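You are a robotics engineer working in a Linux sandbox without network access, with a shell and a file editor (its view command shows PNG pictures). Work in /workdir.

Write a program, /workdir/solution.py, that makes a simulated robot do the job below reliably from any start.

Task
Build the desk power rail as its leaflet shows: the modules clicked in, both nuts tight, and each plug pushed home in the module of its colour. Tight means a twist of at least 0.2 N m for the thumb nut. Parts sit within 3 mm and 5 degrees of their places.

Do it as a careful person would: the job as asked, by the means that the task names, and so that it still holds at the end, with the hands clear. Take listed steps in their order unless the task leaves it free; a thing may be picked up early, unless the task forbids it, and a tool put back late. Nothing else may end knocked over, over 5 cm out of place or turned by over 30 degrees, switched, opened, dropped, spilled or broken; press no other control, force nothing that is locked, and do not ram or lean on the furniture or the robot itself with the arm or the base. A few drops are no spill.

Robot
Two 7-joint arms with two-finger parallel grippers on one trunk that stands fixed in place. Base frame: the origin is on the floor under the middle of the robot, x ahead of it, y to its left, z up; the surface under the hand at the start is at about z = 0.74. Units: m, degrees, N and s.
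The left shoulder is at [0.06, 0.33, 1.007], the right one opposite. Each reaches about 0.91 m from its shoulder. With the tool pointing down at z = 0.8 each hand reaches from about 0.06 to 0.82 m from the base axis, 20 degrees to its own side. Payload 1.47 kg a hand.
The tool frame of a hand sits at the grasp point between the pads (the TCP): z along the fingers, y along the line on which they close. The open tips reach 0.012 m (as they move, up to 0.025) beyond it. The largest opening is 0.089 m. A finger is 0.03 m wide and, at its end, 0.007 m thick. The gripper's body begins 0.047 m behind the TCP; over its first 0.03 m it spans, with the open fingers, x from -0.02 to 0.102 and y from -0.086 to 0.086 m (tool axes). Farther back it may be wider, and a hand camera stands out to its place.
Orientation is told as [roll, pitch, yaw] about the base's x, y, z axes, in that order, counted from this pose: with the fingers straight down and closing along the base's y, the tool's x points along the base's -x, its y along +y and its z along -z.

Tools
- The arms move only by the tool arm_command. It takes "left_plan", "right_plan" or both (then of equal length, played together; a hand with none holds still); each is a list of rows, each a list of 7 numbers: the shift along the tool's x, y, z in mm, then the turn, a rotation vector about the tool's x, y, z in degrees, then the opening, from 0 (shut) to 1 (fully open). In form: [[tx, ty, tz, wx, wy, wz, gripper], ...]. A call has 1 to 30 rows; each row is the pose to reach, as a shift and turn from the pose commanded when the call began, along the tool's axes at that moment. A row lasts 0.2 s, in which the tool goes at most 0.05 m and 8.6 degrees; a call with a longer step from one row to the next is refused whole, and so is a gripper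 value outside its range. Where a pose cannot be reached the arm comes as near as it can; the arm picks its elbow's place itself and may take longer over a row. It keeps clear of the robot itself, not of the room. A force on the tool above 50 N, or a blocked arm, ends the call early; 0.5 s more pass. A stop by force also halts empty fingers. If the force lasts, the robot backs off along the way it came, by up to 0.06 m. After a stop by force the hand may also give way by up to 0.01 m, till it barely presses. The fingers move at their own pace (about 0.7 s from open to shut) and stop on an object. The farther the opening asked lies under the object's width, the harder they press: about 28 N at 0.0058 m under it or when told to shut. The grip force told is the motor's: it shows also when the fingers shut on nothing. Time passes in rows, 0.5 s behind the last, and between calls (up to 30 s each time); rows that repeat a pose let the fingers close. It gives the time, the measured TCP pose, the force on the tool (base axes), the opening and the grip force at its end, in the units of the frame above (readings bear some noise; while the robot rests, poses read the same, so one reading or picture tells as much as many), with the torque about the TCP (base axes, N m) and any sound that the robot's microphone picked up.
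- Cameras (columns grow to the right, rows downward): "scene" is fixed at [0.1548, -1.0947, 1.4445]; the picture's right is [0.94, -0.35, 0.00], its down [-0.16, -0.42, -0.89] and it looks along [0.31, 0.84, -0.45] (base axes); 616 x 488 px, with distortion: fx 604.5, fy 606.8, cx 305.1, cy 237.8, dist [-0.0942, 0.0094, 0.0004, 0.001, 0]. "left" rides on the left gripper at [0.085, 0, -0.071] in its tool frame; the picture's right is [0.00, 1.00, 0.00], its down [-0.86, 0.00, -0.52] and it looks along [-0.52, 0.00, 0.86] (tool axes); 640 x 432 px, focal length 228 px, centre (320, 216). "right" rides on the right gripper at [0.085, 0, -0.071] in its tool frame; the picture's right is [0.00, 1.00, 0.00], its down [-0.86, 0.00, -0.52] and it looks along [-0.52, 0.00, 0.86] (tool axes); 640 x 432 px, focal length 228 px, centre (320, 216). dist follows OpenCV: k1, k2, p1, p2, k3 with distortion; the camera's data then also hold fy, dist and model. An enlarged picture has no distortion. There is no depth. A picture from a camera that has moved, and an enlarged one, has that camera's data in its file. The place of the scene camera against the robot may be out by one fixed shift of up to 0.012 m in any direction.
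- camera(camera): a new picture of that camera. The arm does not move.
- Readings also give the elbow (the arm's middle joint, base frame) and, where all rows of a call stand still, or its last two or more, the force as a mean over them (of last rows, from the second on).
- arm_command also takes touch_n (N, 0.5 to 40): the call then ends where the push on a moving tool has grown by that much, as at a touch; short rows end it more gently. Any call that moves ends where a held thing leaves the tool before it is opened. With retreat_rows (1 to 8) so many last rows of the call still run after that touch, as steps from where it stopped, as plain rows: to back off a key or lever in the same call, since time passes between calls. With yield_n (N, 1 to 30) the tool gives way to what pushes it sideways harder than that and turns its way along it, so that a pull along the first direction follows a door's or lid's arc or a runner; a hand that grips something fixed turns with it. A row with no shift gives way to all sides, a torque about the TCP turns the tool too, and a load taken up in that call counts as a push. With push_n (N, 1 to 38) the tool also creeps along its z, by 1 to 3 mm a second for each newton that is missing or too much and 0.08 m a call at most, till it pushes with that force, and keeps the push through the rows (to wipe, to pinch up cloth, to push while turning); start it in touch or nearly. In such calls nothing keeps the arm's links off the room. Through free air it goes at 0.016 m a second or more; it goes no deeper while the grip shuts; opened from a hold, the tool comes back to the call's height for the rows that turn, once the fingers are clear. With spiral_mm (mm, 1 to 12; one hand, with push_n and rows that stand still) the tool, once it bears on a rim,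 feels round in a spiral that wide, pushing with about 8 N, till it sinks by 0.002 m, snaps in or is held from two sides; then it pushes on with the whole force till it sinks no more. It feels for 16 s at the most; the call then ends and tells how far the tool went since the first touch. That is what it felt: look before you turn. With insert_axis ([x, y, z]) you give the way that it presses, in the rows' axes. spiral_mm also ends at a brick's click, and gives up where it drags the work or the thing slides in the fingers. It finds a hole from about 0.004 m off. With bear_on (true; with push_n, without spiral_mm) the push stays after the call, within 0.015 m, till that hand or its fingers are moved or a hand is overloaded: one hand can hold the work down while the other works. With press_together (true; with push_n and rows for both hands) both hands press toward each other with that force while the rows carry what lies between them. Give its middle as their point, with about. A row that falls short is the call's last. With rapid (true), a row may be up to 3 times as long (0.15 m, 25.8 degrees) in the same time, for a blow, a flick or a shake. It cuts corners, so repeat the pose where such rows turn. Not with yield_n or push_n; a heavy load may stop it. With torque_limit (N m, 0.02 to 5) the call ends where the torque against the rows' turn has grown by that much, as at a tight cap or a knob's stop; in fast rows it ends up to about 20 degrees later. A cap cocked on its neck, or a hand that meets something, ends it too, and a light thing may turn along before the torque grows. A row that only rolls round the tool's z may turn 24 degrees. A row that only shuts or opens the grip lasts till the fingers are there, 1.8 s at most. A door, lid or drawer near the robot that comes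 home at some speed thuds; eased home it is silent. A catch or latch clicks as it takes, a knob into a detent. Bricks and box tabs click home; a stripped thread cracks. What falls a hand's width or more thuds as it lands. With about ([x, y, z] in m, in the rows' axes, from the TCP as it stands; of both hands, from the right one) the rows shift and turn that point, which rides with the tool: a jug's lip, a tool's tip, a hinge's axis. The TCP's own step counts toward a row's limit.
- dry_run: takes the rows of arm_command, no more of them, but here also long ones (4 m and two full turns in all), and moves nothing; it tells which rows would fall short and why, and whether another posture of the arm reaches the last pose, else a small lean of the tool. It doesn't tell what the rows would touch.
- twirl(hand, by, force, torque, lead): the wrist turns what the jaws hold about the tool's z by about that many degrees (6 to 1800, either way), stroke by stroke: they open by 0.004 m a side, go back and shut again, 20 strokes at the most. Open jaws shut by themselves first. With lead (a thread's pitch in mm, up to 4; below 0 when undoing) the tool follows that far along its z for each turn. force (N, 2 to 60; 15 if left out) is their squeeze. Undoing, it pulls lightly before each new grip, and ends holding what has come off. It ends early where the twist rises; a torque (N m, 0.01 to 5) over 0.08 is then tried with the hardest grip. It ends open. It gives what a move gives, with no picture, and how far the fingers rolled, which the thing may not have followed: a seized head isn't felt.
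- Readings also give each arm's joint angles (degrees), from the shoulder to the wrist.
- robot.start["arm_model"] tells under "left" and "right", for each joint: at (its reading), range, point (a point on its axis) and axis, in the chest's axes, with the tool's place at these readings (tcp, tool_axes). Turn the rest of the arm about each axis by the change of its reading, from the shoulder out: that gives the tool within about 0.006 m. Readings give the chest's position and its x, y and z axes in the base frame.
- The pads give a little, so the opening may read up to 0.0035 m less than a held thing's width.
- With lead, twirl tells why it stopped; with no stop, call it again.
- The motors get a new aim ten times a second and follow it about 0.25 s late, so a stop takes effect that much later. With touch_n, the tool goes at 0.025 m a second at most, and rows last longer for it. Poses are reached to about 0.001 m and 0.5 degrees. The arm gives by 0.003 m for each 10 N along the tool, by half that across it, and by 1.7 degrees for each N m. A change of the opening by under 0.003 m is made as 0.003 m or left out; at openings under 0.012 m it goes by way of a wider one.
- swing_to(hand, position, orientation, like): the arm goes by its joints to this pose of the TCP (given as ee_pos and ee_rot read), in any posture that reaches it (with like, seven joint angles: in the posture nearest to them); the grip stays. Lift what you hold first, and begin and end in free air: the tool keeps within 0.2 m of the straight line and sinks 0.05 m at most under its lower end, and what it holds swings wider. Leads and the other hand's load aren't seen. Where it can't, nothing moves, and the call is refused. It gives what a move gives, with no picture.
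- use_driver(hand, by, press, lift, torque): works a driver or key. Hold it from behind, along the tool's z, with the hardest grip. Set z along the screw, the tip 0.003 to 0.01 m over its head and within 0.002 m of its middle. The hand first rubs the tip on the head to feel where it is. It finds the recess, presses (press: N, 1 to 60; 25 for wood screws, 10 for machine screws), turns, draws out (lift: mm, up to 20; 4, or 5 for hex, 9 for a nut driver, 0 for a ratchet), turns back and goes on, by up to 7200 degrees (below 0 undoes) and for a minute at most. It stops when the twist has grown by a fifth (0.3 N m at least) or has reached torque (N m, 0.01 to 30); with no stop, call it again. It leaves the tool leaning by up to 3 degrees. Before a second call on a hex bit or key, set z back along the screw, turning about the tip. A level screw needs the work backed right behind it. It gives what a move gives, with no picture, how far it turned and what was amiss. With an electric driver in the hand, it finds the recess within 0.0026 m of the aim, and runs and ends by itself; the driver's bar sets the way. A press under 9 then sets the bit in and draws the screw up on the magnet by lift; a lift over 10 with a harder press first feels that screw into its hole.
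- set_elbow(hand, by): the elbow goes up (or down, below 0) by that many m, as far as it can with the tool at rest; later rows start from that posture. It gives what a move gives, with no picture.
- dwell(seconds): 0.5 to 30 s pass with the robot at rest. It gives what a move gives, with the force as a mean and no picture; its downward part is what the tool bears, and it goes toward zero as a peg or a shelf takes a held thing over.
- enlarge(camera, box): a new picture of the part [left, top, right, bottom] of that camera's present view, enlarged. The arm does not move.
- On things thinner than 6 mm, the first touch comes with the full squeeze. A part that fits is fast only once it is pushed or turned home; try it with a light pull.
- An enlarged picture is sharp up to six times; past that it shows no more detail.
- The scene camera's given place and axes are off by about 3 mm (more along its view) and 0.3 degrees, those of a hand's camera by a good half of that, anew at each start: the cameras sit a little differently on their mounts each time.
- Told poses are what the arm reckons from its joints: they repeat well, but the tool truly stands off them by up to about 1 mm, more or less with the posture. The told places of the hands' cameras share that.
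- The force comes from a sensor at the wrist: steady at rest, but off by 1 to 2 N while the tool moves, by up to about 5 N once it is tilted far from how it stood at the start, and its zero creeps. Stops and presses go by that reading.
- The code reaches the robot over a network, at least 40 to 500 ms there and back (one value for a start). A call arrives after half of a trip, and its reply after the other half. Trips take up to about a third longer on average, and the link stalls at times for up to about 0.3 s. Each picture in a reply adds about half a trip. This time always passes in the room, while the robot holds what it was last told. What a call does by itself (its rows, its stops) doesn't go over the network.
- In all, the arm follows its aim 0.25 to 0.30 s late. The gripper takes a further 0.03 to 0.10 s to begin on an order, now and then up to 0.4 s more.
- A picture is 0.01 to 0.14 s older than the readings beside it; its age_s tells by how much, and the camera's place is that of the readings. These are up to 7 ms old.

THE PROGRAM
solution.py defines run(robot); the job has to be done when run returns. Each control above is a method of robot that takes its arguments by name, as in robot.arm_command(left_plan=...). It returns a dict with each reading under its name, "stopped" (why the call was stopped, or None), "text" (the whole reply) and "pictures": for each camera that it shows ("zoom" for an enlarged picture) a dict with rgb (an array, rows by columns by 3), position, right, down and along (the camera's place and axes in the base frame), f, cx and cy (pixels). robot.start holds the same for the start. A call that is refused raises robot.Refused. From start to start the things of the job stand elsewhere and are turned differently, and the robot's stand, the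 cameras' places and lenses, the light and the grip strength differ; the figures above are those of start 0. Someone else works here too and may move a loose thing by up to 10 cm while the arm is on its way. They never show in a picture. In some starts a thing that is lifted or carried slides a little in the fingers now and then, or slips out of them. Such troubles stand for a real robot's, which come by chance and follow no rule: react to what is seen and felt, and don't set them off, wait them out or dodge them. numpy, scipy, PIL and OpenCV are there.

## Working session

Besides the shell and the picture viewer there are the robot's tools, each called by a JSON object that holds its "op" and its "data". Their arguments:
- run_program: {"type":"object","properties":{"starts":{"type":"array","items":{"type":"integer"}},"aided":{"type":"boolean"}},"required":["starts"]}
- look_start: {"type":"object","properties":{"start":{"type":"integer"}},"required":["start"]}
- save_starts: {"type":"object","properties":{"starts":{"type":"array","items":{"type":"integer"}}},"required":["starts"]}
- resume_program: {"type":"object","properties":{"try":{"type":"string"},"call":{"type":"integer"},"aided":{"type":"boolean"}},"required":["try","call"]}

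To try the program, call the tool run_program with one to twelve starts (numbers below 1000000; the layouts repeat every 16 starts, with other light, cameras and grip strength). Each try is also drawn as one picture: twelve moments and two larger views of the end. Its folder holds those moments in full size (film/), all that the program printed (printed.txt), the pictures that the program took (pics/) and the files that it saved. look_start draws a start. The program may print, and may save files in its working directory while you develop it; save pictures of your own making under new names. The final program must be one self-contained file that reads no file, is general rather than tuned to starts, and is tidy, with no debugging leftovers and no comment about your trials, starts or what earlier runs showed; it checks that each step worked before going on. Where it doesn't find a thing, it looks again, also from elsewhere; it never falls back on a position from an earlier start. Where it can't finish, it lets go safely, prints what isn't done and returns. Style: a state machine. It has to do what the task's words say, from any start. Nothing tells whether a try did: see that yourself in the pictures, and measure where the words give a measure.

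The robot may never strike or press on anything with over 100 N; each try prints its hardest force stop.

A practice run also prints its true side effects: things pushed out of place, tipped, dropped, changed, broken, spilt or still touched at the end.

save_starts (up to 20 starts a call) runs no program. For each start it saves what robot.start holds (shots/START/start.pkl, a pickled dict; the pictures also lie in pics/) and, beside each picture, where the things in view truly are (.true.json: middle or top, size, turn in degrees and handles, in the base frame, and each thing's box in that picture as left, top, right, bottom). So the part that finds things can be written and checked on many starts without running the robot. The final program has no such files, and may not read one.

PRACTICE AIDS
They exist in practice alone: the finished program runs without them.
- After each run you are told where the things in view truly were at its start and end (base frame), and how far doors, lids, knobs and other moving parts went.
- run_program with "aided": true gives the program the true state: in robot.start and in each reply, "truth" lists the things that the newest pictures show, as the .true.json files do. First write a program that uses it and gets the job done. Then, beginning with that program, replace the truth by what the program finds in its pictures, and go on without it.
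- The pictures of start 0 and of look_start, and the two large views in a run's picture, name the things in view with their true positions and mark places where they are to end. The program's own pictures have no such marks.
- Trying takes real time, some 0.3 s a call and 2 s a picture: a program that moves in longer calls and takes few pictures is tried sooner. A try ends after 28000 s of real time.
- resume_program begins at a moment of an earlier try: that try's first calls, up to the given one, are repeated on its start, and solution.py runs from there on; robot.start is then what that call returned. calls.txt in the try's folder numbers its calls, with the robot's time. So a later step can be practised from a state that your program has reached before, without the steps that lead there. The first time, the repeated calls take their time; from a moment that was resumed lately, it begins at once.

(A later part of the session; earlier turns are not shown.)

```bash
cd /workdir && cat src/g_sight.py
```

```text
# ------------------------------------------------------------ finding things

BOARD_TINT, GLARE, CLIPPED = np.array([0.21, 0.29]), np.log(200), 246
WAYS = 8
FACES_UP = [np.eye(3), turn(X, 180), turn(Y, 90), turn(X, 90)]
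LYING, STANDING = (20, 20, 0.7, 0.5, 0.5, 40), (2, 2, 0.5, 0.7, 0.7, 2)


def ramp(value, low, high):
    return np.clip((value - low) / (high - low), 0, 1)


def tones(rgb, balance):
    """Log brightness and the two log channel ratios."""
    log = np.log(np.asarray(rgb, np.float32) + 2)
    return log.mean(axis=-1), log[..., :2] - log[..., 1:] - balance


def likeness(colour, rgb, balance):
    """How well pixels agree with a colour; white, grey and black are all neutral, and a clipped channel may be brighter."""
    if colour not in COLOURS:
        cast = np.exp([balance.sum(), balance[1], 0], dtype=np.float32)
        rgb = np.where(rgb > CLIPPED, (rgb / cast).max(axis=-1, keepdims=True) * cast, rgb)
        strength = np.linalg.norm(tones(rgb, balance)[1], axis=-1)
        return 1 - ramp(strength, *((0.07, 0.17) if colour == "white" else (0.12, 0.24)))
    tint = tones(rgb, balance)[1]
    strength = np.linalg.norm(tint, axis=-1)
    off, line = np.inf, np.array(COLOURS[colour], np.float32)
    for guess in (tint, np.where(rgb[..., :1] > CLIPPED, tint * [1.45, 1], tint)):
        for start, run in zip(line, np.diff(line, axis=0)):
            along = np.clip((guess - start) @ run / (run @ run), 0, 1)
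            off = np.minimum(off, np.linalg.norm(guess - start - along[..., None] * run, axis=-1))
    return 1 - ramp(off / (0.01 + 0.1 * strength), *((1, 2) if colour in WOOD_LIKE else (2.2, 4.4)))


def sample(picture, points):
    """The colours at those of the points that the picture shows."""
    pixels = np.round(picture.project(points)).astype(int)
    pixels = pixels[((pixels >= 0) & (pixels < picture.size)).all(axis=1)]
    return picture.field.level(0)[0][pixels[:, 1], pixels[:, 0]]


def covered(picture, things):
    """A mask of the pixels on these (shape, pose) pairs."""
    mask = np.zeros(picture.size[::-1], np.uint8)
    for shape, T in things:
        for solid in shape.solids:
            outline = np.clip(picture.project(apply(T, corners(solid))), -5000, 5000).astype(np.int32)
            cv2.fillConvexPoly(mask, cv2.convexHull(outline), 255)
    return mask


class Plan:
    """A picture redrawn on a level grid round a centre; rows run along the base's x."""

    def __init__(self, picture, centre, half, cell, hidden=()):
        self.picture, self.centre, self.cell = picture, np.asarray(centre), cell
        self.half = np.round(np.broadcast_to(half, 2) / cell).astype(int)
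        steps = np.meshgrid(*(np.arange(-n, n + 1) * cell for n in self.half), 0.0, indexing="ij")
        self.points = self.centre + np.stack(steps, axis=-1)[:, :, 0]
        self.pixels = picture.project(self.points).astype(np.float32)
        pixel = np.linalg.norm(picture.eye - self.centre) / picture.f
        smooth = cv2.GaussianBlur(picture.rgb.astype(np.float32), (0, 0), float(np.clip(0.45 * cell / pixel, 0.5, 4)))
        self.image = cv2.remap(smooth, self.pixels, None, cv2.INTER_LINEAR, borderMode=cv2.BORDER_REPLICATE)
        self.seen = self.clear_of([(picture.fingers, picture.tool), *hidden])

    def paint(self, colour):
        return likeness(colour, self.image, self.picture.balance)

    def contrast(self):
        """Log brightness against the wider surroundings."""
        shade = np.clip(tones(self.image, 0)[0] * 40, 0, 255).astype(np.uint8)
        return (shade - cv2.medianBlur(shade, 51).astype(np.float32)) / 40

    def clear_of(self, things):
        free = cv2.remap(255 - covered(self.picture, things), self.pixels, None, cv2.INTER_NEAREST)
        return cv2.erode(free, np.ones((3, 3), np.uint8)) > 0

    def cells(self, points):
        eye = self.picture.eye
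        flat = (points - eye)[:, :2] * ((self.centre[2] - eye[2]) / (points[:, 2:] - eye[2]))
        return (eye[:2] + flat - self.centre[:2]) / self.cell + self.half

    def edge_layers(self):
        """For each direction of an edge, how strongly one passes near each cell."""
        gx, gy = (cv2.Sobel(self.image, cv2.CV_32F, *order, scale=1 / 8) for order in ((0, 1), (1, 0)))
        xx, xy, yy = (gx * gx).sum(axis=2), (gx * gy).sum(axis=2), (gy * gy).sum(axis=2)
        slope, way = np.sqrt(np.hypot(xx - yy, 2 * xy)), np.arctan2(2 * xy, xx - yy)
        grain = np.median(slope[self.seen]) if self.seen.any() else 1.0
        clear = np.maximum(slope - 1.5 * grain, 0) * self.seen
        strength = clear / (clear + 2 + 2 * grain)
        layers = [strength * (0.5 - 0.5 * np.cos(way - 2 * np.pi * k / WAYS)) ** 5 for k in range(WAYS)]
        layers = np.array([cv2.GaussianBlur(layer.astype(np.float32), (0, 0), 1.0) for layer in layers])
        return layers - 0.7 * layers.mean(axis=0)


def outline(points, flat, count):
    """Points evenly spaced round the convex hull of points whose flat image is given."""
    loop = points[cv2.convexHull(flat.astype(np.float32), returnPoints=False)[:, 0]]
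    loop = np.vstack([loop, loop[:1]])
    way = np.append(0, np.cumsum(np.linalg.norm(np.diff(loop, axis=0), axis=1)))
    return np.column_stack([np.interp((np.arange(count) + 0.5) * way[-1] / count, way, values) for values in loop.T])


def match(shape, poses, plans, reach, colour=None):
    """Slide each pose level by up to `reach`; gives (score, pose) pairs, the best first."""
    cell = plans[0].cell
    n = np.round(np.broadcast_to(reach, 2) / cell).astype(int)
    windows = []
    for plan in plans:
        paint = plan.seen * (plan.paint(colour) if colour else 0)
        layers = np.concatenate([plan.edge_layers(), [cv2.blur(paint.astype(np.float32), (3, 3))]])
        windows.append(np.lib.stride_tricks.sliding_window_view(layers, 2 * n + 1, axis=(1, 2)))
    found, paints = [], np.repeat([0.4, -0.3], 16) / 16
    for T in poses:
        total, back = 0, inverse(T)
        for plan, window in zip(plans, windows):
            lines = shape.sketch(apply(back, plan.picture.eye))
            at, ahead, hull = (plan.cells(apply(T, p)) for p in (lines[:, :3], lines[:, :3] + lines[:, 3:] * cell, shape.hull))
            run, rim = ahead - at, outline(hull, hull, 16)
            outward = 2.5 * unit(rim - rim.mean(axis=0))
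            way = np.round(np.arctan2(run[:, 1], run[:, 0]) / np.pi * WAYS).astype(int) % WAYS
            weight = np.minimum(np.hypot(*run.T), 1)
            weight = np.concatenate([weight / weight.sum(), paints]).astype(np.float32)
            cells = np.round(np.vstack([at, rim - outward, rim + outward])).astype(int)
            i, j = np.clip(cells - n, 0, np.array(window.shape[1:3]) - 1).T
            total = total + np.tensordot(weight, window[np.append(way, [WAYS] * len(paints)), i, j], 1)
        best = np.unravel_index(np.argmax(total), total.shape)
        found.append((float(total[best]) / len(plans), shifted(T, [*((best - n) * cell), 0])))
    return sorted(found, key=first, reverse=True)


def spread(count):
    """Directions spread evenly over the sphere."""
    z, round_ = 1 - (2 * np.arange(count) + 1) / count, np.arange(count) * np.pi * (3 - 5 ** 0.5)
    return np.column_stack([np.sqrt(1 - z * z) * np.cos(round_), np.sqrt(1 - z * z) * np.sin(round_), z])


def attitudes(part, flat):
    """Rotations in which a part may lie: on a face, or in any way at all."""
    if part.kind == "nut":
        return FACES_UP[:2] + [turn(Z, yaw) @ FACES_UP[2] for yaw in range(0, 360, 15)] if flat else \
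            [align(Z, axis) for axis in spread(200)]
    if flat:
        return [turn(Z, yaw) @ R for k, R in enumerate(FACES_UP) for yaw in range(0, 180 if k < 2 else 360, 10)]
    return [align(Z, axis) @ turn(Z, spin) for axis in spread(220) if axis[2] > 0 for spin in range(0, 180, 14)]


def lookalikes(part, T):
    """The poses in which the part fills about the same space."""
    size = part.shape.bounds[1] - part.shape.bounds[0]
    turns = [np.eye(3), turn(X, 180)]
    if part.kind != "nut" and abs(size[0] - size[1]) < 3 * MM:
        turns += [R @ turn(Z, 90) for R in turns]
    pivot = part.shape.boxes[0].mean(axis=0) if part.kind == "plug" else part.shape.middle
    return [T @ pose(pivot - R @ pivot, R) for R in turns]


def distinct(found, part, count):
    """The best poses that differ from one another."""
    kept = []
    for _, T in found:
        axes = [2] if part.kind == "nut" else [0, 1, 2]
        if not any(np.abs((T[:3, axes] * K[:3, axes]).sum(axis=0)).min() > 0.96
                   and np.linalg.norm(apply(T, part.shape.middle) - apply(K, part.shape.middle)) < 7 * MM for K in kept):
            kept.append(T)
            if len(kept) == count:
                break
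    return kept


def painted(part, T, pictures, screens=no_screens):
    """How well the colour where the part should show agrees with its own (0 to 1)."""
    shape, shares, shades = part.shape, [], []
    core = max(shape.solids, key=lambda solid: np.prod(solid[1] - solid[0]))
    steps = np.vstack([scale * spread(40) for scale in (0.45, 0.8)])
    inner = apply(T, core.mean(axis=0) + steps * (core[1] - core[0]) / 2)
    around = apply(T, shape.middle) + np.vstack([ring(0, 0, 0, 2 * shape.radius / MM + d, 40)[:, :3] for d in (30, 50)])
    for picture in pictures:
        inside, outside = sample(picture, inner[unscreened(picture, inner, screens)]), sample(picture, around)
        if len(inside) > 20:
            shade, share = tones(inside, 0)[0], likeness(part.colour, inside, picture.balance)
            if part.shape is SWITCH:
                rocker = likeness("red", inside, picture.balance) * (share.mean() > 0.2)
                shade, share = np.percentile(shade, 30), np.maximum(share, rocker)
            elif part.shape is NUT:
                share = np.maximum(share, shade > GLARE)
            shares.append(share.mean())
            if len(outside) > 8:
                shades.append(np.median(shade) - np.median(tones(outside, 0)[0]))
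    shade = np.mean(shades) if shades else None
    bright = 1.0 if shade is None else {"white": ramp(shade, -0.15, 0.1), "black": 1 - ramp(shade, -0.35, -0.1),
                                        "grey": 1 - ramp(shade, 0.15, 0.35)}.get(part.colour, 1.0)
    return float(np.mean(shares) * bright) if shares else 0.0


def outlined(shape, T, pictures, screens):
    """The share of the shape's outline across which the colour changes."""
    changes = []
    for picture in pictures:
        points = apply(T, shape.hull)
        loop = outline(points, picture.project(points), 60)
        toward = unit(picture.eye - loop)
        across = unit(np.cross(np.roll(loop, 1, axis=0) - np.roll(loop, -1, axis=0), toward))
        sides = [loop + (side * 2.5 * across + 3 * toward) * MM for side in (-1, 1)]
        keep = unscreened(picture, sides[0], screens) & unscreened(picture, sides[1], screens)
        a, b = (np.log(sample(picture, side[keep]) + 4) for side in sides)
        changes += list(ramp(np.linalg.norm(a - b, axis=1), 0.07, 0.2))
    return sum(changes) / (len(changes) + 2)


def lying_flat(shape, T, levels):
    """The nearest pose in which the shape lies on one of its faces on one of the levels."""
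    R = T[:3, :3]
    ups = [R[:, 2], unit(Z - R[2, 2] * R[:, 2] + 1e-9)] if shape is NUT else R.T
    up = max(ups, key=lambda axis: abs(axis[2]))
    R, middle = align(up * np.sign(up[2]), Z) @ R, apply(T, shape.middle)
    return min((shape.resting(R, middle, level) for level in levels),
               key=lambda flat: abs(apply(flat, shape.middle)[2] - middle[2]))


def settle(part, T, pictures, levels, screens):
    """Fit a part freely and as lying flat, which wins unless it fits worse; gives (score, pose)."""
    shape = part.shape
    flat, flat_score = fit(shape, lying_flat(shape, T, levels), pictures, WIDE[2:] + FINE, LYING, screens)
    T, score = fit(shape, T, pictures, WIDE[2:] + FINE, screens=screens)
    score, T = max((flat_score, flat), (0.9 * score, T), key=first)
    score *= ramp(painted(part, T, pictures, screens), *((0.5, 0.92) if part.colour == "white" else (0.1, 0.7)))
    score *= 0.3 + 0.7 * ramp(outlined(shape, T, pictures, screens), 0.55, 0.88)
    buried = Room([thing[:2] for thing in screens(pictures[0])]).distances(apply(T, shape.middle)).min() < 1 * MM
    return float(score * ramp(shape.lowest(T) - min(levels), -9 * MM, -4 * MM) * (not buried)), T


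def likeliest(shape, found, pictures):
    """Of (score, pose) pairs the best, with a bonus for explaining more edges."""
    def merit(pair):
        return pair[0] * sum(len(shape.edges(apply(inverse(pair[1]), p.eye))) for p in pictures) ** 0.25
    return max(found, key=merit)


def recognise(part, pictures, place, levels, screens, reach=18 * MM, good=0.55):
    """Search round a place for the part, resting on one of the levels; gives (score, pose)."""
    shape = part.shape
    centre = [*place[:2], np.mean(levels) + 12 * MM]
    plans = [Plan(picture, centre, shape.radius + reach + 35 * MM, 1.3 * MM) for picture in pictures]

    def settled(T):
        return likeliest(shape, [settle(part, V, pictures, levels, screens) for V in lookalikes(part, T)], pictures)

    found = [] if part.pose is None else [settled(fit(shape, part.pose, pictures, WIDE, screens=screens)[0])]
    for flat in (True, False):
        poses = [shape.resting(R, place, level) for R in attitudes(part, flat) for level in levels]
        rough = [fit(shape, T, pictures, WIDE, screens=screens)[::-1]
                 for T in distinct(match(shape, poses, plans, reach, part.colour), part, 5 if flat else 14)]
        found += map(settled, distinct(sorted(rough, key=first, reverse=True), part, 2 if flat else 3))
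        if max(found, key=first)[0] > good:
            break
    return likeliest(shape, found, pictures)


def tidy(part, T):
    """Of the poses that look alike, the one that is most nearly upright."""
    if part.kind == "block" and T[2, 2] < 0:
        return lookalikes(part, T)[1]
    if part.kind == "nut" and abs(T[2, 2]) < 0.999:
        level = unit(np.cross(Z, T[:3, 2]))
        return pose(T[:3, 3], np.column_stack([level, np.cross(T[:3, 2], level), T[:3, 2]]))
    return T


def pose_under_hand(part, picture, screens):
    """Fit a part once more, in the view from which the fingers go down to it; gives (score, pose)."""
    long, steps = part.kind == "fascia", np.linspace(-3, 3, 5)
    axes, leeway = part.pose[:3, :3] if long else np.eye(3), (0.01 if long else 2, 2, 0.7, 0.7, 0.7, 2)
    found = []
    for x, y in itertools.product([0] if long else steps, steps):
        T, score = fit(part.shape, shifted(part.pose, axes @ [x, y, 0] * MM), [picture], NEAR[2:], leeway, screens, axes)
        found.append((score * (1 - 0.01 * np.hypot(x, y)), T))
    return max(found, key=first)


def held_pose(part, hold, picture):
    """Fit a part between the fingers, where it may have slid down or turned; gives (score, pose).

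    A part with round edges shows little of how it is turned, so it is trusted more to have stayed as it was.
    """
    shape, closing, down = part.shape, picture.tool[:3, 1], -way_out(picture.tool)
    axes, trust = np.column_stack([np.cross(closing, down), closing, down]), 3.0 if shape.rounding else 1.0
    leeway = np.array([0.01 if part.kind == "fascia" else 1, 0.4, 1, 0.5, 1.5 / trust, 0.5])

    def fingers(_):
        return [(picture.fingers, picture.tool, (1.0 if shape.rounding else -0.3) * MM)]

    T, score = fit(shape, picture.tool @ inverse(hold), [picture], NEAR, leeway, fingers, axes)
    found = [(score * (1.1 + 0.07 * trust), T)]
    for slide, spin in itertools.product((0, 4, 8), (0, -12, 12)):
        R = turn(closing, spin * min(1.0, 0.03 / shape.radius))
        start = pose(picture.tool[:3, 3] + slide * MM * down, R @ picture.tool[:3, :3]) @ inverse(hold)
        T, _ = fit(shape, start, [picture], WIDE, leeway * [4 / trust, 1, 6, 1, 6 / trust, 1], fingers, axes)
        T, score = fit(shape, T, [picture], FINE, leeway * [2 / trust, 0.5, 2, 0.6, 2, 0.6], fingers, axes)
        found.append((score / (1 + 0.005 * abs(spin) * trust), T))
    return max(found, key=first)


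def top_face(part, T, picture, x, y):
    """The brightness over a patch (mm) of a module's top, scaled to the patch's median."""
    steps = np.meshgrid(np.arange(*x, 0.25), np.arange(*y, 0.25)[::-1], MODULE_HEIGHT)
    pixels = picture.project(apply(T, np.stack(steps, axis=-1)[:, :, 0] * MM)).astype(np.float32)
    patch = cv2.remap(picture.field.level(0)[0], pixels, None, cv2.INTER_LINEAR).mean(axis=2)
    return patch / (np.median(patch) + 1) - 1


def label_evidence(part, T, picture):
    """How much the module's label looks as it should in this pose."""
    if part.label == "end":
        return float(np.abs(top_face(part, T, picture, (-7, 7), (-16.5, -11.5))).mean())
    word = np.zeros((60, 120), np.uint8)
    cv2.putText(word, "UPS", (5, 45), cv2.FONT_HERSHEY_SIMPLEX, 1.5, 255, 6)
    x, y, width, height = cv2.boundingRect(word)
    word = cv2.resize(word[y:y + height, x:x + width].astype(np.float32), (54, 22), interpolation=cv2.INTER_AREA)
    patch = top_face(part, T, picture, (-9, 9), (-4.5, 4.5))
    return float(cv2.matchTemplate(patch, cv2.GaussianBlur(word, (0, 0), 1.0), cv2.TM_CCOEFF_NORMED).max())


def right_way_round(part, T, pictures):
    """Of the two poses half a turn apart, the one that has the label right; None if it is not seen."""
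    facing = [p for p in pictures if angle(T[:3, 2], p.eye - T[:3, 3]) < 55]
    if not facing:
        return None
    return max((T, T @ HALF_TURN), key=lambda way: sum(label_evidence(part, way, p) for p in facing))
```

```bash
cd /workdir && cat src/h_bench.py
```

```text
# --------------------------------------------------------- the bench as known

class Room:
    """The solids of (shape, pose) pairs as boxes, to be kept clear of."""

    def __init__(self, things):
        solids = [(solid, T) for shape, T in things for solid in shape.solids]
        self.centres = np.array([apply(T, solid.mean(axis=0)) for solid, T in solids])
        self.axes = np.array([T[:3, :3] for _, T in solids])
        self.halves = np.array([(solid[1] - solid[0]) / 2 for solid, _ in solids])

    def local(self, points, which=slice(None)):
        return np.einsum("...ok,okj->...oj", points[..., None, :] - self.centres[which], self.axes[which])

    def distances(self, points, which=slice(None)):
        return np.linalg.norm(np.maximum(np.abs(self.local(points, which)) - self.halves[which], 0), axis=-1)

    def clearance(self, boxes, poses, far=15 * MM):
        """For each pose, the least gap (up to `far`) between the room and boxes that ride with it."""
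        poses = np.asarray(poses)
        R, halves = poses[:, :3, :3], (boxes[:, 1] - boxes[:, 0]) / 2
        centres, radii = boxes.mean(axis=1) @ R.transpose(0, 2, 1) + poses[:, None, :3, 3], np.linalg.norm(halves, axis=1)
        gaps = np.full(len(poses), far)
        for b, (half, radius) in enumerate(zip(halves, radii)):
            n, o = np.nonzero(self.distances(centres[:, b]) < radius + far)
            own = R[n].transpose(0, 2, 1) @ self.axes[o]
            ways = np.concatenate([own, np.broadcast_to(np.eye(3), own.shape),
                                   np.cross(own[:, :, None], np.eye(3)).reshape(-1, 9, 3)], axis=1)
            ways /= np.maximum(np.linalg.norm(ways, axis=2, keepdims=True), 1e-6)
            offset = np.einsum("nk,nkj->nj", centres[n, b] - self.centres[o], self.axes[o])
            gap = (np.abs(ways @ offset[..., None]) - np.abs(ways) @ self.halves[o][..., None])[..., 0] \
                - np.abs(ways @ own.transpose(0, 2, 1)) @ half
            np.minimum.at(gaps, n, gap.max(axis=1))
        return gaps

    def heights(self, places):
        """The height of the topmost surface at each place."""
        start, way = self.local(places * [1, 1, 0]), self.axes[:, 2] + 1e-12
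        a, b = (-self.halves - start) / way, (self.halves - start) / way
        bottom, top = np.minimum(a, b).max(axis=2), np.maximum(a, b).min(axis=2)
        return np.where(bottom < top, top, 0.0).max(axis=1)


class Bench:
    """The rail's pose and the parts, and what follows from them."""

    def __init__(self):
        self.rail, self.parts, self.decoys = None, leaflet_parts(), []

    def seat(self, part):
        return self.rail @ part.seat

    def host(self, plug):
        return next(part for part in self.parts if part.kind == "module" and part.colour == plug.colour)

    def known(self, *without):
        return [(part.shape, part.pose) for part in self.parts if part.pose is not None and part not in without]

    def fixtures(self):
        return [(shape, self.rail) for shape in (BOARD, HOLDER, CHANNEL, CLOTH, FURNITURE)] \
            + [(LEAFLET, self.rail @ LEAFLET_FOOT)]

    def room(self, *without):
        return Room(self.fixtures() + self.known(*without))

    def screens(self, place, *without, rail=True, span=0.1):
        """Gives, for a picture, what may hide things round this place."""
        things = [(shape, T, 0.7 * MM) for shape, T in self.known(*without)]
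        things += [(shape, self.rail, -1.5 * MM) for shape in (BOARD, HOLDER, CHANNEL)[:2 + rail]]
        things = [thing for thing in things if Room([thing[:2]]).distances(place).min() < span]
        return lambda picture: [*things, (picture.fingers, picture.tool, 1.5 * MM)]

    def levels(self, place, *without):
        """The heights of the surfaces on which something round this place may rest."""
        around = place + np.vstack([ring(0, 0, 0, d, n)[:, :3] for d, n in ((10, 5), (35, 12), (70, 16))])
        heights = self.room(*without).heights(around)
        heights = heights[(heights > self.rail[2, 3] - 0.025) & (heights < self.rail[2, 3] + 0.04)]
        values, counts = np.unique(np.round(heights / (0.5 * MM)) * 0.5 * MM, return_counts=True)
        return sorted(values[np.argsort(-counts)][:3]) or [self.rail[2, 3] + TABLE * MM]

    def within(self, limits, points, margin=0.0):
        local = apply(inverse(self.rail), points)[..., :2]
        return ((local > limits[0, :2] - margin) & (local < limits[1, :2] + margin)).all(axis=-1)

    def sight_rail(self, place, pictures, loose=(), along=2.0, reach=0.09):
        """The rail's pose as these pictures show it round a place; gives (score, pose)."""
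        back = inverse(self.rail)
        members = [(RAIL, np.eye(4))] + [(part.shape, part.seat) for part in self.parts if part.placed
                                         and Room([(part.shape, self.seat(part))]).distances(place).min() < reach]
        things = [(shape, T, 1.5 * MM) for shape, T in loose]

        def screens(picture):
            return [*things, (picture.fingers, picture.tool, 1.5 * MM)]

        def fitted(start, reaches):
            return fit(assembly, start, pictures, reaches, (along, 2, 1, 0.15, 0.15, 0.5), screens, self.rail[:3, :3])[::-1]

        assembly = Assembly(members, apply(back, place), reach)
        rail = fitted(self.rail, WIDE)[1]
        for axis in (1, 0) if along > 1 else (1,):
            places = np.tile(apply(back, rail[:3, 3]) * [1, 1, 0], (9, 1))
            places[:, axis] = np.linspace(-4, 4, 9) * MM
            rail = max((fitted(self.rail @ pose(start), FINE[:3]) for start in places), key=first)[1]
        return fitted(rail, FINE)

    def white_balance(self, pictures):
        """A camera's colour cast, from the bare board."""
        grid = np.stack(np.meshgrid(np.arange(-370, 370, 8), np.arange(-64, 230, 8), 0), axis=-1).reshape(-1, 3) * MM
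        grid = grid[(np.abs(grid[:, 0]) > 215 * MM) | (np.abs(grid[:, 1] - 42 * MM) > 85 * MM)]
        colours = np.vstack([sample(picture, apply(self.rail, grid)) for picture in pictures])
        return np.median(tones(colours, 0)[1], axis=0) - BOARD_TINT

    def plans(self, pictures):
        """The pictures redrawn over the whole bench, with the known parts left out."""
        centre = apply(self.rail, SEARCH_AREA.mean(axis=0) + 10 * MM * Z)
        half = np.abs(self.rail[:2, :2]) @ (SEARCH_AREA[1, :2] - SEARCH_AREA[0, :2]) / 2
        return [Plan(picture, centre, half, 2.5 * MM, self.known()) for picture in pictures]

    def spots(self, colour, plans, count=4):
        """(Strength, place) pairs where something of this colour shows that is not accounted for."""
        points = plans[0].points
        wood = self.within(BOARD.bounds, points, -10 * MM) & ~self.within(CHANNEL.bounds, points, 2 * MM)
        votes = views = 0
        for plan in plans:
            paint = plan.paint(colour)
            if colour == "white":
                paint *= ramp(plan.contrast, 0.12, 0.28)
            elif colour == "black":
                paint = np.maximum(paint * ramp(-plan.contrast, 0.25, 0.5), 0.5 * plan.paint("red"))
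            elif colour == "grey":
                paint *= wood * (1 - ramp(np.abs(plan.contrast + 0.1), 0.25, 0.45))
            votes, views = votes + paint * plan.seen, views + plan.seen
        share = (votes / np.maximum(views, 1) * self.within(SEARCH_AREA, points)).astype(np.float32)
        share = cv2.GaussianBlur(share, (0, 0), 5.5 if colour == "black" else 3.5)
        peaks = (share >= cv2.dilate(share, np.ones((13, 13), np.uint8))) & (share > 0.15)
        found = []
        for strength, place in sorted(zip(share[peaks], points[peaks]), key=first, reverse=True):
            weight = np.maximum(share * (np.linalg.norm(points - place, axis=2) < 25 * MM) - 0.5 * strength, 0)
            if all(np.linalg.norm(place - other) > 25 * MM for _, other in found):
                found.append((float(strength), np.tensordot(weight, points, 2) / weight.sum()))
        return [spot for spot in found[:count] if spot[0] > 0.4 * found[0][0]]

    def outlines(self, part, pictures, place, levels, reach, hidden=()):
        """(Strength, place) pairs within reach of a place where the edges look like the part's."""
        plans = [Plan(p, [*place[:2], np.mean(levels) + 12 * MM], 0.17, 2 * MM, hidden) for p in self.showing(place, pictures)]
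        poses = [part.shape.resting(R, place, level) for R in attitudes(part, True) for level in levels]
        found = match(part.shape, poses, plans, reach, part.colour)
        return [(0.4, apply(T, part.shape.middle)) for T in distinct(found, part, 3)]

    def strays(self, part, pictures):
        """Where a lost part may be that its colour does not give away: near where it was, or on the built rail."""
        place, spots = part.last_seen, []
        if part.colour not in COLOURS:
            spots += self.outlines(part, pictures, place, self.levels(place, part), 0.11, self.known())
        if self.parts[0].placed and self.within(CHANNEL.bounds, place, 0.07):
            top = apply(self.rail, [apply(inverse(self.rail), place)[0], 0, (FLOOR + MODULE_HEIGHT) * MM])
            spots += self.outlines(part, pictures, top, [top[2]], np.abs(self.rail[:2, :2]) @ [0.09, 0.025])
        return spots

    def showing(self, place, pictures, count=2):
        """The pictures that show a place best."""
        def border(picture):
            pixel = picture.project(place)
            return min(*pixel, *(picture.size - pixel)) / picture.f * np.linalg.norm(picture.eye - place)
        ranked = sorted(pictures, key=border, reverse=True)
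        return [p for p in ranked if border(p) > 22 * MM][:count] or ranked[:1]

    def see_through(self, part, T, pictures):
        """How plainly the rail's lines show where a part in this pose would hide them (0 to 1)."""
        strengths = [0.0] * 10
        for picture in pictures:
            lines = visible_edges(RAIL, self.rail, picture, self.screens(T[:3, 3], part, rail=False))
            lines = lines[~unscreened(picture, apply(self.rail, lines[:, :3]), lambda _: [(part.shape, T, -3 * MM)])]
            if len(lines):
                strengths += list(measure(lines, self.rail, picture, 1.5 * MM)[1])
        return float(np.mean(strengths))

    def examine(self, part, place, pictures, **options):
        """Search for a part round a place, not taking the rail's own lines for it; gives (score, pose)."""
        pictures = self.showing(place, pictures)
        score, T = recognise(part, pictures, place, self.levels(place, part), self.screens(place, part), **options)
        return score * (1 - ramp(self.see_through(part, T, pictures), 0.5, 0.75)), T

    def find_missing(self, pictures, least=0.2):
        """Share out the things that the pictures show among the parts that have no pose."""
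        missing = [part for part in self.parts if part.pose is None and part.kind != "fascia"]
        plans, places, found = self.plans(pictures), [], {}
        for part in {part.looks: part for part in missing}.values():
            spots = self.spots(part.colour, plans)
            if part.last_seen is not None:
                spots += self.strays(part, pictures)
            for strength, place in spots:
                score, T = self.examine(part, place, pictures, good=0.45)
                middle = apply(T, part.shape.middle)
                if score > least and Room(self.known() + [(CHANNEL, self.rail)]).distances(middle).min() > 2 * MM:
                    k = next((k for k, other in enumerate(places) if np.linalg.norm(other - middle) < 21 * MM), len(places))
                    places[k:k + 1] = places[k:k + 1] or [middle]
                    doubts = sum(looks == part.looks and np.linalg.norm(middle - other) < 20 * MM for looks, other in self.decoys)
                    entry = score * (0.3 + 0.7 * ramp(strength, 0.1, 0.85)) * 0.4 ** doubts, tidy(part, T)
                    found[part.looks, k] = max(entry, found.get((part.looks, k), entry), key=first)
        scores = np.array([[found.get((part.looks, k), [0])[0] for k in range(len(places))] for part in missing])
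        for i, k in zip(*linear_sum_assignment(scores.reshape(len(missing), len(places)), maximize=True)):
            if scores[i, k]:
                missing[i].pose = found[missing[i].looks, k][1]

    def in_holder(self, plug, pictures):
        """The pose of a plug if it stands in its holder, else None."""
        T = self.rail @ pose(np.array([plug.stand, HOLDER_Y, HOLDER_TOP]) * MM)
        views, screens = self.showing(T[:3, 3], pictures, 3), self.screens(T[:3, 3], plug)
        T, score = fit(plug.shape, T, views, WIDE, STANDING, screens)
        if score > 0.2 and painted(plug, T, views, screens) > 0.5:
            return T

    def still_there(self, part, pictures):
        """Whether the pictures show a part where it is believed to lie."""
        place = part.middle
        score, T = settle(part, part.pose, self.showing(place, pictures), self.levels(place, part), self.screens(place, part))
        return score > 0.22 and np.linalg.norm(apply(T, part.shape.middle) - place) < 6 * MM

    def follow_rail(self, place, pictures, loose, reach):
        """Sight the rail round a place and keep up with a board that has slid; gives the sighted pose."""
        score, rail = self.sight_rail(place, pictures, loose, reach=reach)
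        if score < 0.2:
            return self.rail
        slide = 0.5 * (apply(rail @ inverse(self.rail), place) - place) * [1, 1, 0]
        self.rail = shifted(self.rail, slide)
        for part in self.parts:
            part.pose = shifted(part.pose, slide) if part.placed else part.pose
        return rail

    def offset_from_seat(self, part, pictures):
        """The part's pose in the frame of its seat if it is in or just above it, else None."""
        seat, reach = self.seat(part), part.shape.radius + 0.06
        seat = self.follow_rail(seat[:3, 3], pictures, [(part.shape, seat)], reach) @ part.seat
        screens = self.screens(seat[:3, 3], part, span=reach)
        starts = [pose(height * MM * Z) for height in (0, 3, 6, 9)]
        if part.kind == "module":
            starts += [pose(np.array([-tilt / 3, 0, 1.3]) * MM, turn(Y, tilt)) for tilt in (-7, 7)]
        found = [fit(part.shape, seat @ start, pictures, NEAR, (2, 2, 3, 4, 4, 2), screens)[::-1] for start in starts]
        score, T = max(found, key=first)
        if score > 0.25 and (part.kind == "fascia" or painted(part, T, pictures, screens) > 0.4):
            return inverse(seat) @ T

    def find_fascia(self, pictures, near):
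        """Search round a pose for the fascia; gives (score, pose)."""
        fascia = next(part for part in self.parts if part.kind == "fascia")
        screens, found = self.screens(near[:3, 3], fascia, span=0.3), []
        levels = {*self.levels(near[:3, 3], fascia), self.rail[2, 3]}
        poses = [pose([*near[:2, 3], level], turn(Z, heading(near) + yaw)) for yaw in np.arange(-45, 46, 1.5) for level in levels]
        hidden = [] if self.within(CHANNEL.bounds, near[:3, 3]) else [(CHANNEL, self.rail)]
        for picture in self.showing(near[:3, 3], pictures):
            plan = Plan(picture, [*near[:2, 3], min(levels)], 0.36, 2 * MM, hidden)
            for _, T in match(FASCIA, poses, [plan], 0.12)[:3]:
                found.append(fit(FASCIA, T, pictures, WIDE + FINE, screens=screens)[::-1])
        return max(found, key=first)


def find_rail(picture):
    """Search a wide picture for the rail; gives (score, pose)."""
    plan = Plan(picture, RAIL_GUESS[:3, 3], (0.3, 0.5), 2 * MM)
    poses = [RAIL_GUESS @ pose(R=turn(Z, yaw)) for yaw in np.arange(-30, 31, 1.5)]
    rough = match(NESTED_RAIL, poses, [plan], (0.16, 0.27))[:3]
    return max((fit(NESTED_RAIL, T, [picture], WIDE, (20, 20, 3, 0.1, 0.1, 5))[::-1] for _, T in rough), key=first)
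```

```bash
cd /workdir && cat src/e_fit.py src/f_kit.py
```

```text
# ---------------------------------------------------- fitting shapes to edges

class EdgeField:
    """Measures how far the nearest edge of a picture lies from expected edge points."""

    def __init__(self, picture):
        self.picture, self.levels = picture, {}

    def level(self, k):
        """The picture at 1 / 2**k of its size, and the slope that its grain alone gives."""
        if k not in self.levels:
            image = cv2.pyrDown(self.level(k - 1)[0]) if k else \
                cv2.GaussianBlur(self.picture.rgb.astype(np.float32), (0, 0), 0.8)
            slope = np.linalg.norm(image[::3, 2:] - image[::3, :-2], axis=2) / 2
            self.levels[k] = image, float(np.percentile(slope, 35))
        return self.levels[k]

    def search(self, pixels, normals, reach):
        """Offsets along the normals (pixels) and the strengths (0 to 1) of the edges there."""
        k = int(np.clip(np.log2(max(reach, 1) / 3.5), 0, 3))
        image, grain = self.level(k)
        n = int(np.clip(np.ceil(reach / 2 ** k), 2, 9)) + 2
        steps = np.arange(-n, n + 1)
        grid = (pixels[:, None, None] / 2 ** k + steps[:, None] * normals[:, None, None]
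                + np.array([-2.0, 0, 2])[:, None, None] * (normals[:, ::-1] * [1, -1])[:, None, None])
        grid = grid.reshape(len(pixels), -1, 2).astype(np.float32)
        values = cv2.remap(image, grid, None, cv2.INTER_LINEAR, borderMode=cv2.BORDER_REPLICATE)
        values = values.reshape(len(pixels), 3, -1, 3)
        across = values.mean(axis=1)
        slope = np.linalg.norm(across[:, 2:] - across[:, :-2], axis=2) / 2
        along = np.linalg.norm(values[:, 2, 2:-2] - values[:, 0, 2:-2], axis=2) / 4
        before, peak, after = slope[:, :-2], slope[:, 1:-1], slope[:, 2:]
        offsets = (steps[2:-2] + np.clip(0.5 * (after - before) / (2 * peak - before - after + 1e-6), -0.5, 0.5)) * 2 ** k
        clear = np.maximum(peak - 1.5 * along - grain, 0) * ((peak >= before) & (peak >= after))
        strength = clear / (clear + 1.0 + grain)
        best = np.argmax(strength * np.exp(-(offsets / reach) ** 2 * 1.5), axis=1)
        rows = np.arange(len(pixels))
        return offsets[rows, best], strength[rows, best]


def no_screens(picture):
    return ()


def unscreened(picture, points, screens):
    """Which points lie in the picture and behind none of its (shape, pose, margin) screens."""
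    pixels = picture.project(points)
    keep = ((pixels > 4) & (pixels < picture.size - 5)).all(axis=1)
    for screen, S, margin in screens(picture):
        back = inverse(S)
        keep[keep] = ~screen.hides(apply(back, picture.eye), apply(back, points[keep]), margin)
    return keep


def visible_edges(shape, T, picture, screens):
    lines = shape.edges(apply(inverse(T), picture.eye))
    return lines[unscreened(picture, apply(T, lines[:, :3]), screens)]


def measure(lines, T, picture, reach):
    """For each edge point: its miss (m), the edge's strength and the way that a shift acts."""
    points, tangents = apply(T, lines[:, :3]), lines[:, 3:] @ T[:3, :3].T
    pixels = picture.project(points)
    run = picture.project(points + tangents * MM) - pixels
    normals = unit(run[:, ::-1] * [1, -1] + 1e-9)
    scale = ((points - picture.eye) @ picture.camera[:3, 2]) / picture.f
    offsets, strength = picture.field.search(pixels, normals, reach / np.median(scale))
    slant = ((pixels - picture.centre) * normals).sum(axis=1, keepdims=True) / picture.f
    ways = np.hstack([normals, -slant]) @ picture.camera[:3, :3].T
    length = np.minimum(np.linalg.norm(run, axis=1) * scale / MM, 1)
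    return offsets * scale, strength, ways, length


WIDE, NEAR, FINE = (4, 4, 3, 2, 1.4, 1, 0.7), (2.5, 1.8, 1.2, 0.8, 0.6, 0.6), (1.0, 0.7, 0.6, 0.6)


def fit(shape, T, pictures, reaches=NEAR, leeway=None, screens=no_screens, axes=np.eye(3)):
    """Move the shape from pose T onto the pictures' edges.

    `reaches` are the search widths of the rounds (mm). `leeway` (mm and degrees, along
    `axes`) ties the result to T. Gives the pose and the share of edges that were found.
    """
    start, pivot = T, shape.middle
    leeway = np.array([20] * 3 + [40] * 3 if leeway is None else leeway) * np.repeat([MM, np.pi / 180], 3)
    tie = np.kron(np.eye(2), axes.T) / leeway[:, None]
    pixel = min(np.linalg.norm(apply(T, pivot) - p.eye) / p.f for p in pictures)
    for i, reach in enumerate(np.maximum(np.array(reaches) * MM, 1.3 * min(pixel, MM))):
        if i % 3 == 0 or i == len(reaches) - 1:
            seen = [(p, visible_edges(shape, T, p, screens)) for p in pictures]
            seen = [(p, lines) for p, lines in seen if len(lines)]
        if not seen:
            return T, 0.0
        miss, strength, ways, length = map(np.concatenate, zip(*(measure(l, T, p, reach) for p, l in seen)))
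        levers = (np.vstack([l[:, :3] for _, l in seen]) - pivot) @ T[:3, :3].T
        J = np.hstack([ways, np.cross(levers, ways)])
        drift = np.concatenate([apply(start, pivot) - apply(T, pivot), np.radians(rotvec(start[:3, :3] @ T[:3, :3].T))])
        step = np.zeros(6)
        for width in reach * np.array([1.0, 0.5, 0.35]):
            weight = length * strength / (1 + ((miss - J @ step) / width) ** 2) ** 2 / (1.5 * reach) ** 2
            step = np.linalg.solve((J.T * weight) @ J + tie.T @ tie, (J.T * weight) @ miss + tie.T @ tie @ drift)
        R = Rotation.from_rotvec(step[3:]).as_matrix() @ T[:3, :3]
        T = pose(apply(T, pivot) + step[:3] - R @ pivot, R)
    found = strength * np.exp(-((miss - J @ step) / (0.6 * reach)) ** 2)
    return T, float(found @ length / length.sum())


# ------------------------------------------------------ the kit and its bench
# Sizes are in mm. The rail's frame lies on the board under the rail's middle, with x
# leading away from the mains end and y toward the leaflet. A part's frame lies under
# its middle and has the rail's axes once the part is in its place.

RAIL_GUESS = pose([0.55, 0, 0.758], turn(Z, -90))
TABLE, FLOOR, WALL_TOP, STUD_X, STUD_TOP = -18.0, 5.0, 16.0, 181.0, 43.0
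MODULE_HEIGHT, BLOCK_HEIGHT, PLATE, HOLDER_TOP, HOLDER_Y = 28.0, 22.0, 3.0, 20.0, 180.0
RIDGES = (-161, -115, -69, -23, 23, 46, 69, 92, 115, 138, 161)

RAIL = Shape(
    boxes=[box(400, (s * 23, s * 26)[::s], (0, 13.4)) for s in (-1, 1)]
    + [box(400, (s * 24.5, s * 26)[::s], (0, 15.8)) for s in (-1, 1)],
    drums=[box((s * STUD_X - 3, s * STUD_X + 3), 6, (FLOOR, STUD_TOP - 1)) for s in (-1, 1)],
    marks=[crosswise([x + s * 1.77 for x in RIDGES for s in (-1, 1)], 21, FLOOR),
           *(lengthwise(196, y, z) for y, z in ((23, FLOOR), (23, 13.4), (24.5, 15.8), (26, 15.8))),
           *(ring(s * STUD_X, 0, STUD_TOP, 4, 12) for s in (-1, 1))],
    bare=True)

NESTED_RAIL = Shape(
    boxes=[*RAIL.boxes, *(box(420, (s * 26.4, s * 37)[::s], (0, 7.4)) for s in (-1, 1)),
           *(box((s * 200.7, s * 210.2)[::s], 74, (0, 7.4)) for s in (-1, 1))],
    drums=RAIL.drums,
    marks=[RAIL.marks, crosswise([-210.2, -200.7, 200.7, 210.2], 22, 7.4), lengthwise(196, 37, 7.4)],
    bare=True)

FASCIA = Shape(
    boxes=[box(400, (s * 20.4, s * 26)[::s], (8, 11)) for s in (-1, 1)]
    + [box(400, (s * 23, s * 26)[::s], (0, 8)) for s in (-1, 1)]
    + [box((s * 162, s * 200)[::s], 52, (8, 11)) for s in (-1, 1)],
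    marks=[lengthwise(198, 26, 11), lengthwise(198, 26, 0), lengthwise(160, 20.4, 11),
           crosswise([-200, 200], 24, 11, 1.5 * MM), crosswise([-162, 162], 19, 11, 1.5 * MM),
           *(ring(s * STUD_X, 0, 11, 8) for s in (-1, 1))],
    bare=True)

BLOCK = Shape([box(33.5, 44.5, (2.2, BLOCK_HEIGHT)), box(30, 41, (0, 2.2))], marks=[ring(0, 0, z, 7.6) for z in (0, BLOCK_HEIGHT)])
NUT = Shape(drums=[box(25.2, 25.2, (5, 15)), box(14, 14, (0, 5))], marks=[ring(0, 0, z, 6.5) for z in (0, 15)])


def module(width, marks=(), extra=()):
    return Shape([box(width - 0.8, 44.8, (0.1, 21.6)), box(width, 39.3, (9.3, MODULE_HEIGHT)), *extra], marks=marks)


def port(x, y):
    return module(22.2, [frame(x, y, MODULE_HEIGHT)])


def plug(x, y, height, rounding, pin):
    return Shape([box(x, y, (0, height)), pin], rounding=rounding * MM)


SOCKET = module(44.9, [ring(0, 0, MODULE_HEIGHT, 34.6, 40), *(ring(0, y, MODULE_HEIGHT, 5.4, 10) for y in (-9.5, 9.5))])
SWITCH = module(44.9, extra=[box(15.4, 25.4, (MODULE_HEIGHT, 31.6))])
CHARGER = Shape([box(24, 35.9, (0, 34.1))], [box(4, (y - 2, y + 2), (-16, 0)) for y in (-9.5, 9.5)], rounding=3.3 * MM)

# Each colour's line from glare to shade, as log ratios of red to green and green to blue against a neutral grey.
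COLOURS = {"red": ((0.5, 0), (1.2, 0.1), (1.5, 0.5)), "orange": ((0.47, 0.34), (0.59, 0.7), (0.71, 1.5), (0.7, 2.4)),
           "yellow": ((0.12, 0.55), (0.18, 0.9), (0.2, 2.4)), "gold": ((-0.01, 0.25), (0.06, 0.55), (0.31, 1.15), (0.33, 2.4)),
           "green": ((-0.28, 0.27), (-1.2, 0.95)), "blue": ((-0.12, -0.34), (-0.3, -0.52), (-1.1, -0.8)),
           "purple": ((0.19, -0.32), (0.3, -0.55), (0.8, -0.9))}
WOOD_LIKE = ("orange", "yellow", "gold")


class Part:
    """One loose thing of the kit: what it is, where it belongs and where it was last seen."""

    def __init__(self, name, kind, colour, shape, x, z, label=None, stand=None):
        self.name, self.kind, self.colour, self.shape = name, kind, colour, shape
        self.seat = pose(np.array([x, 0, z]) * MM)
        self.label, self.stand, self.looks = label, stand, (shape, colour)
        self.pose = self.last_seen = None
        self.sure_of_way = self.delivered = self.fast = self.placed = False

    @property
    def middle(self):
        return apply(self.pose, self.shape.middle)

    def forget(self):
        if self.pose is not None:
            self.last_seen, self.pose = self.middle, None


def leaflet_parts():
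    """The parts in the order of the leaflet's steps."""
    top = FLOOR + MODULE_HEIGHT
    plate = FLOOR + BLOCK_HEIGHT + PLATE
    return [
        Part("switch module", "module", "black", SWITCH, -138, FLOOR),
        Part("first white socket module", "module", "white", SOCKET, -92, FLOOR),
        Part("second white socket module", "module", "white", SOCKET, -46, FLOOR),
        Part("red socket module", "module", "red", SOCKET, 0, FLOOR, label="middle"),
        Part("blank module", "module", "white", module(22.2), 34.5, FLOOR),
        Part("usb module", "module", "orange", port(5.8, 13.3), 57.5, FLOOR, label="end"),
        Part("phone module", "module", "yellow", port(7.8, 10.4), 80.5, FLOOR, label="end"),
        Part("network module", "module", "blue", port(9.2, 12.9), 103.5, FLOOR, label="end"),
        Part("audio module", "module", "green", module(22.2, [ring(0, 0, MODULE_HEIGHT, 4, 10)]), 126.5, FLOOR, label="end"),
        Part("video module", "module", "purple", port(5.8, 15.3), 149.5, FLOOR, label="end"),
        Part("first end block", "block", "grey", BLOCK, -STUD_X, FLOOR),
        Part("second end block", "block", "grey", BLOCK, STUD_X, FLOOR),
        Part("fascia", "fascia", "grey", FASCIA, 0, plate - 11),
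        Part("first thumb nut", "nut", "gold", NUT, -STUD_X, plate),
        Part("second thumb nut", "nut", "gold", NUT, STUD_X, plate),
        Part("red charger", "plug", "red", CHARGER, 0, top, stand=-300),
        Part("usb stick", "plug", "orange", plug(8.9, 17.6, 27.3, 2.5, box(4.5, 12, (-10, 0))), 57.5, top, stand=-240),
        Part("network tester", "plug", "blue", plug(13.3, 15.4, 29.1, 1.9, box(8, 11.6, (-12, 0))), 103.5, top, stand=-185),
        Part("video stick", "plug", "purple", plug(11.5, 25.5, 40.6, 2.7, box(4.5, 14, (-8.5, 0))), 149.5, top, stand=-130),
    ]


BOARD = Shape([box((-386, 390), (-76, 243), (-60, 0))], bare=True)
HOLDER = Shape([box((-325, -110), (155, 205), (0, HOLDER_TOP))])
CHANNEL = Shape([*NESTED_RAIL.boxes, box(400, 46, (0, FLOOR))], RAIL.drums, bare=True)
CLOTH = Shape([box((-800, -412), (-140, 235), (-60, TABLE + 4))], bare=True)
FURNITURE = Shape([box((-800, 540), (-335, 258), (-80, TABLE)), box((560, 900), (-230, 300), (-80, 130))], bare=True)
LEAFLET = Shape([box(1400, (0, 420), (-40, 0))], bare=True)
LEAFLET_FOOT = pose(np.array([0, 256, TABLE]) * MM, turn(X, 60))
SEARCH_AREA = box((-560, 545), (-320, 256), 2000)


def tip_depth(gap):
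    """How far the finger tips reach beyond the TCP at this opening."""
    return np.sqrt(0.055 ** 2 - (0.035465 - (FULL_GAP - gap) / 2) ** 2) - 0.030039


def finger_boxes(gap, opening=None):
    """Pad, finger and two links on each side, over all gaps from `gap` up to `opening`."""
    opening = gap if opening is None else opening
    inner, outer, tip, back = gap / MM / 2, opening / MM / 2, tip_depth(gap) / MM - 1, tip_depth(opening) / MM - 1
    sizes = [(32.6, 0, 6.5, -38, 0), (17, 6, 12, -42, -7.5), (26, 0, 30, -70, -42), (26, 30, 48, -90, -53)]
    return np.array([box(x, (s * (inner + y0), s * (outer + y1))[::s], (back + z0, tip + z1))
                     for x, y0, y1, z0, z1 in sizes for s in (-1, 1)])


HAND_BOXES = np.array([box((-23, 29), 104, (-85, -47)), box(76, 104, (-160, -85)), box((-58, -30), 38, (-124, -82)),
                       box((73, 109), 50, (-102, -66)), box((30, 85), 30, (-130, -90)), box(100, 100, (-280, -160))])


def finger_shape(gap):
    return Shape([*finger_boxes(gap), box((-23, 29), 104, (-70, -47))], bare=True)


FINGER_TIPS = Shape([box(1, 1, (-60, -59))], bare=True, marks=[
    stroke(np.array(a) * [MM, s * MM, MM], np.array(b) * [MM, s * MM, MM], spacing * MM) for s in (-1, 1)
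    for a, b, spacing in (((16.3, 50.8, -2), (16.3, 50.8, 8), 0.5), ((15.3, 47.2, 10.6), (15.3, 49.8, 10.6), 0.15),
                          ((-11, 44.4, 11), (11, 44.4, 11), 1.0), ((-15, 44.4, -8), (-15, 44.4, 7), 0.8))])
```

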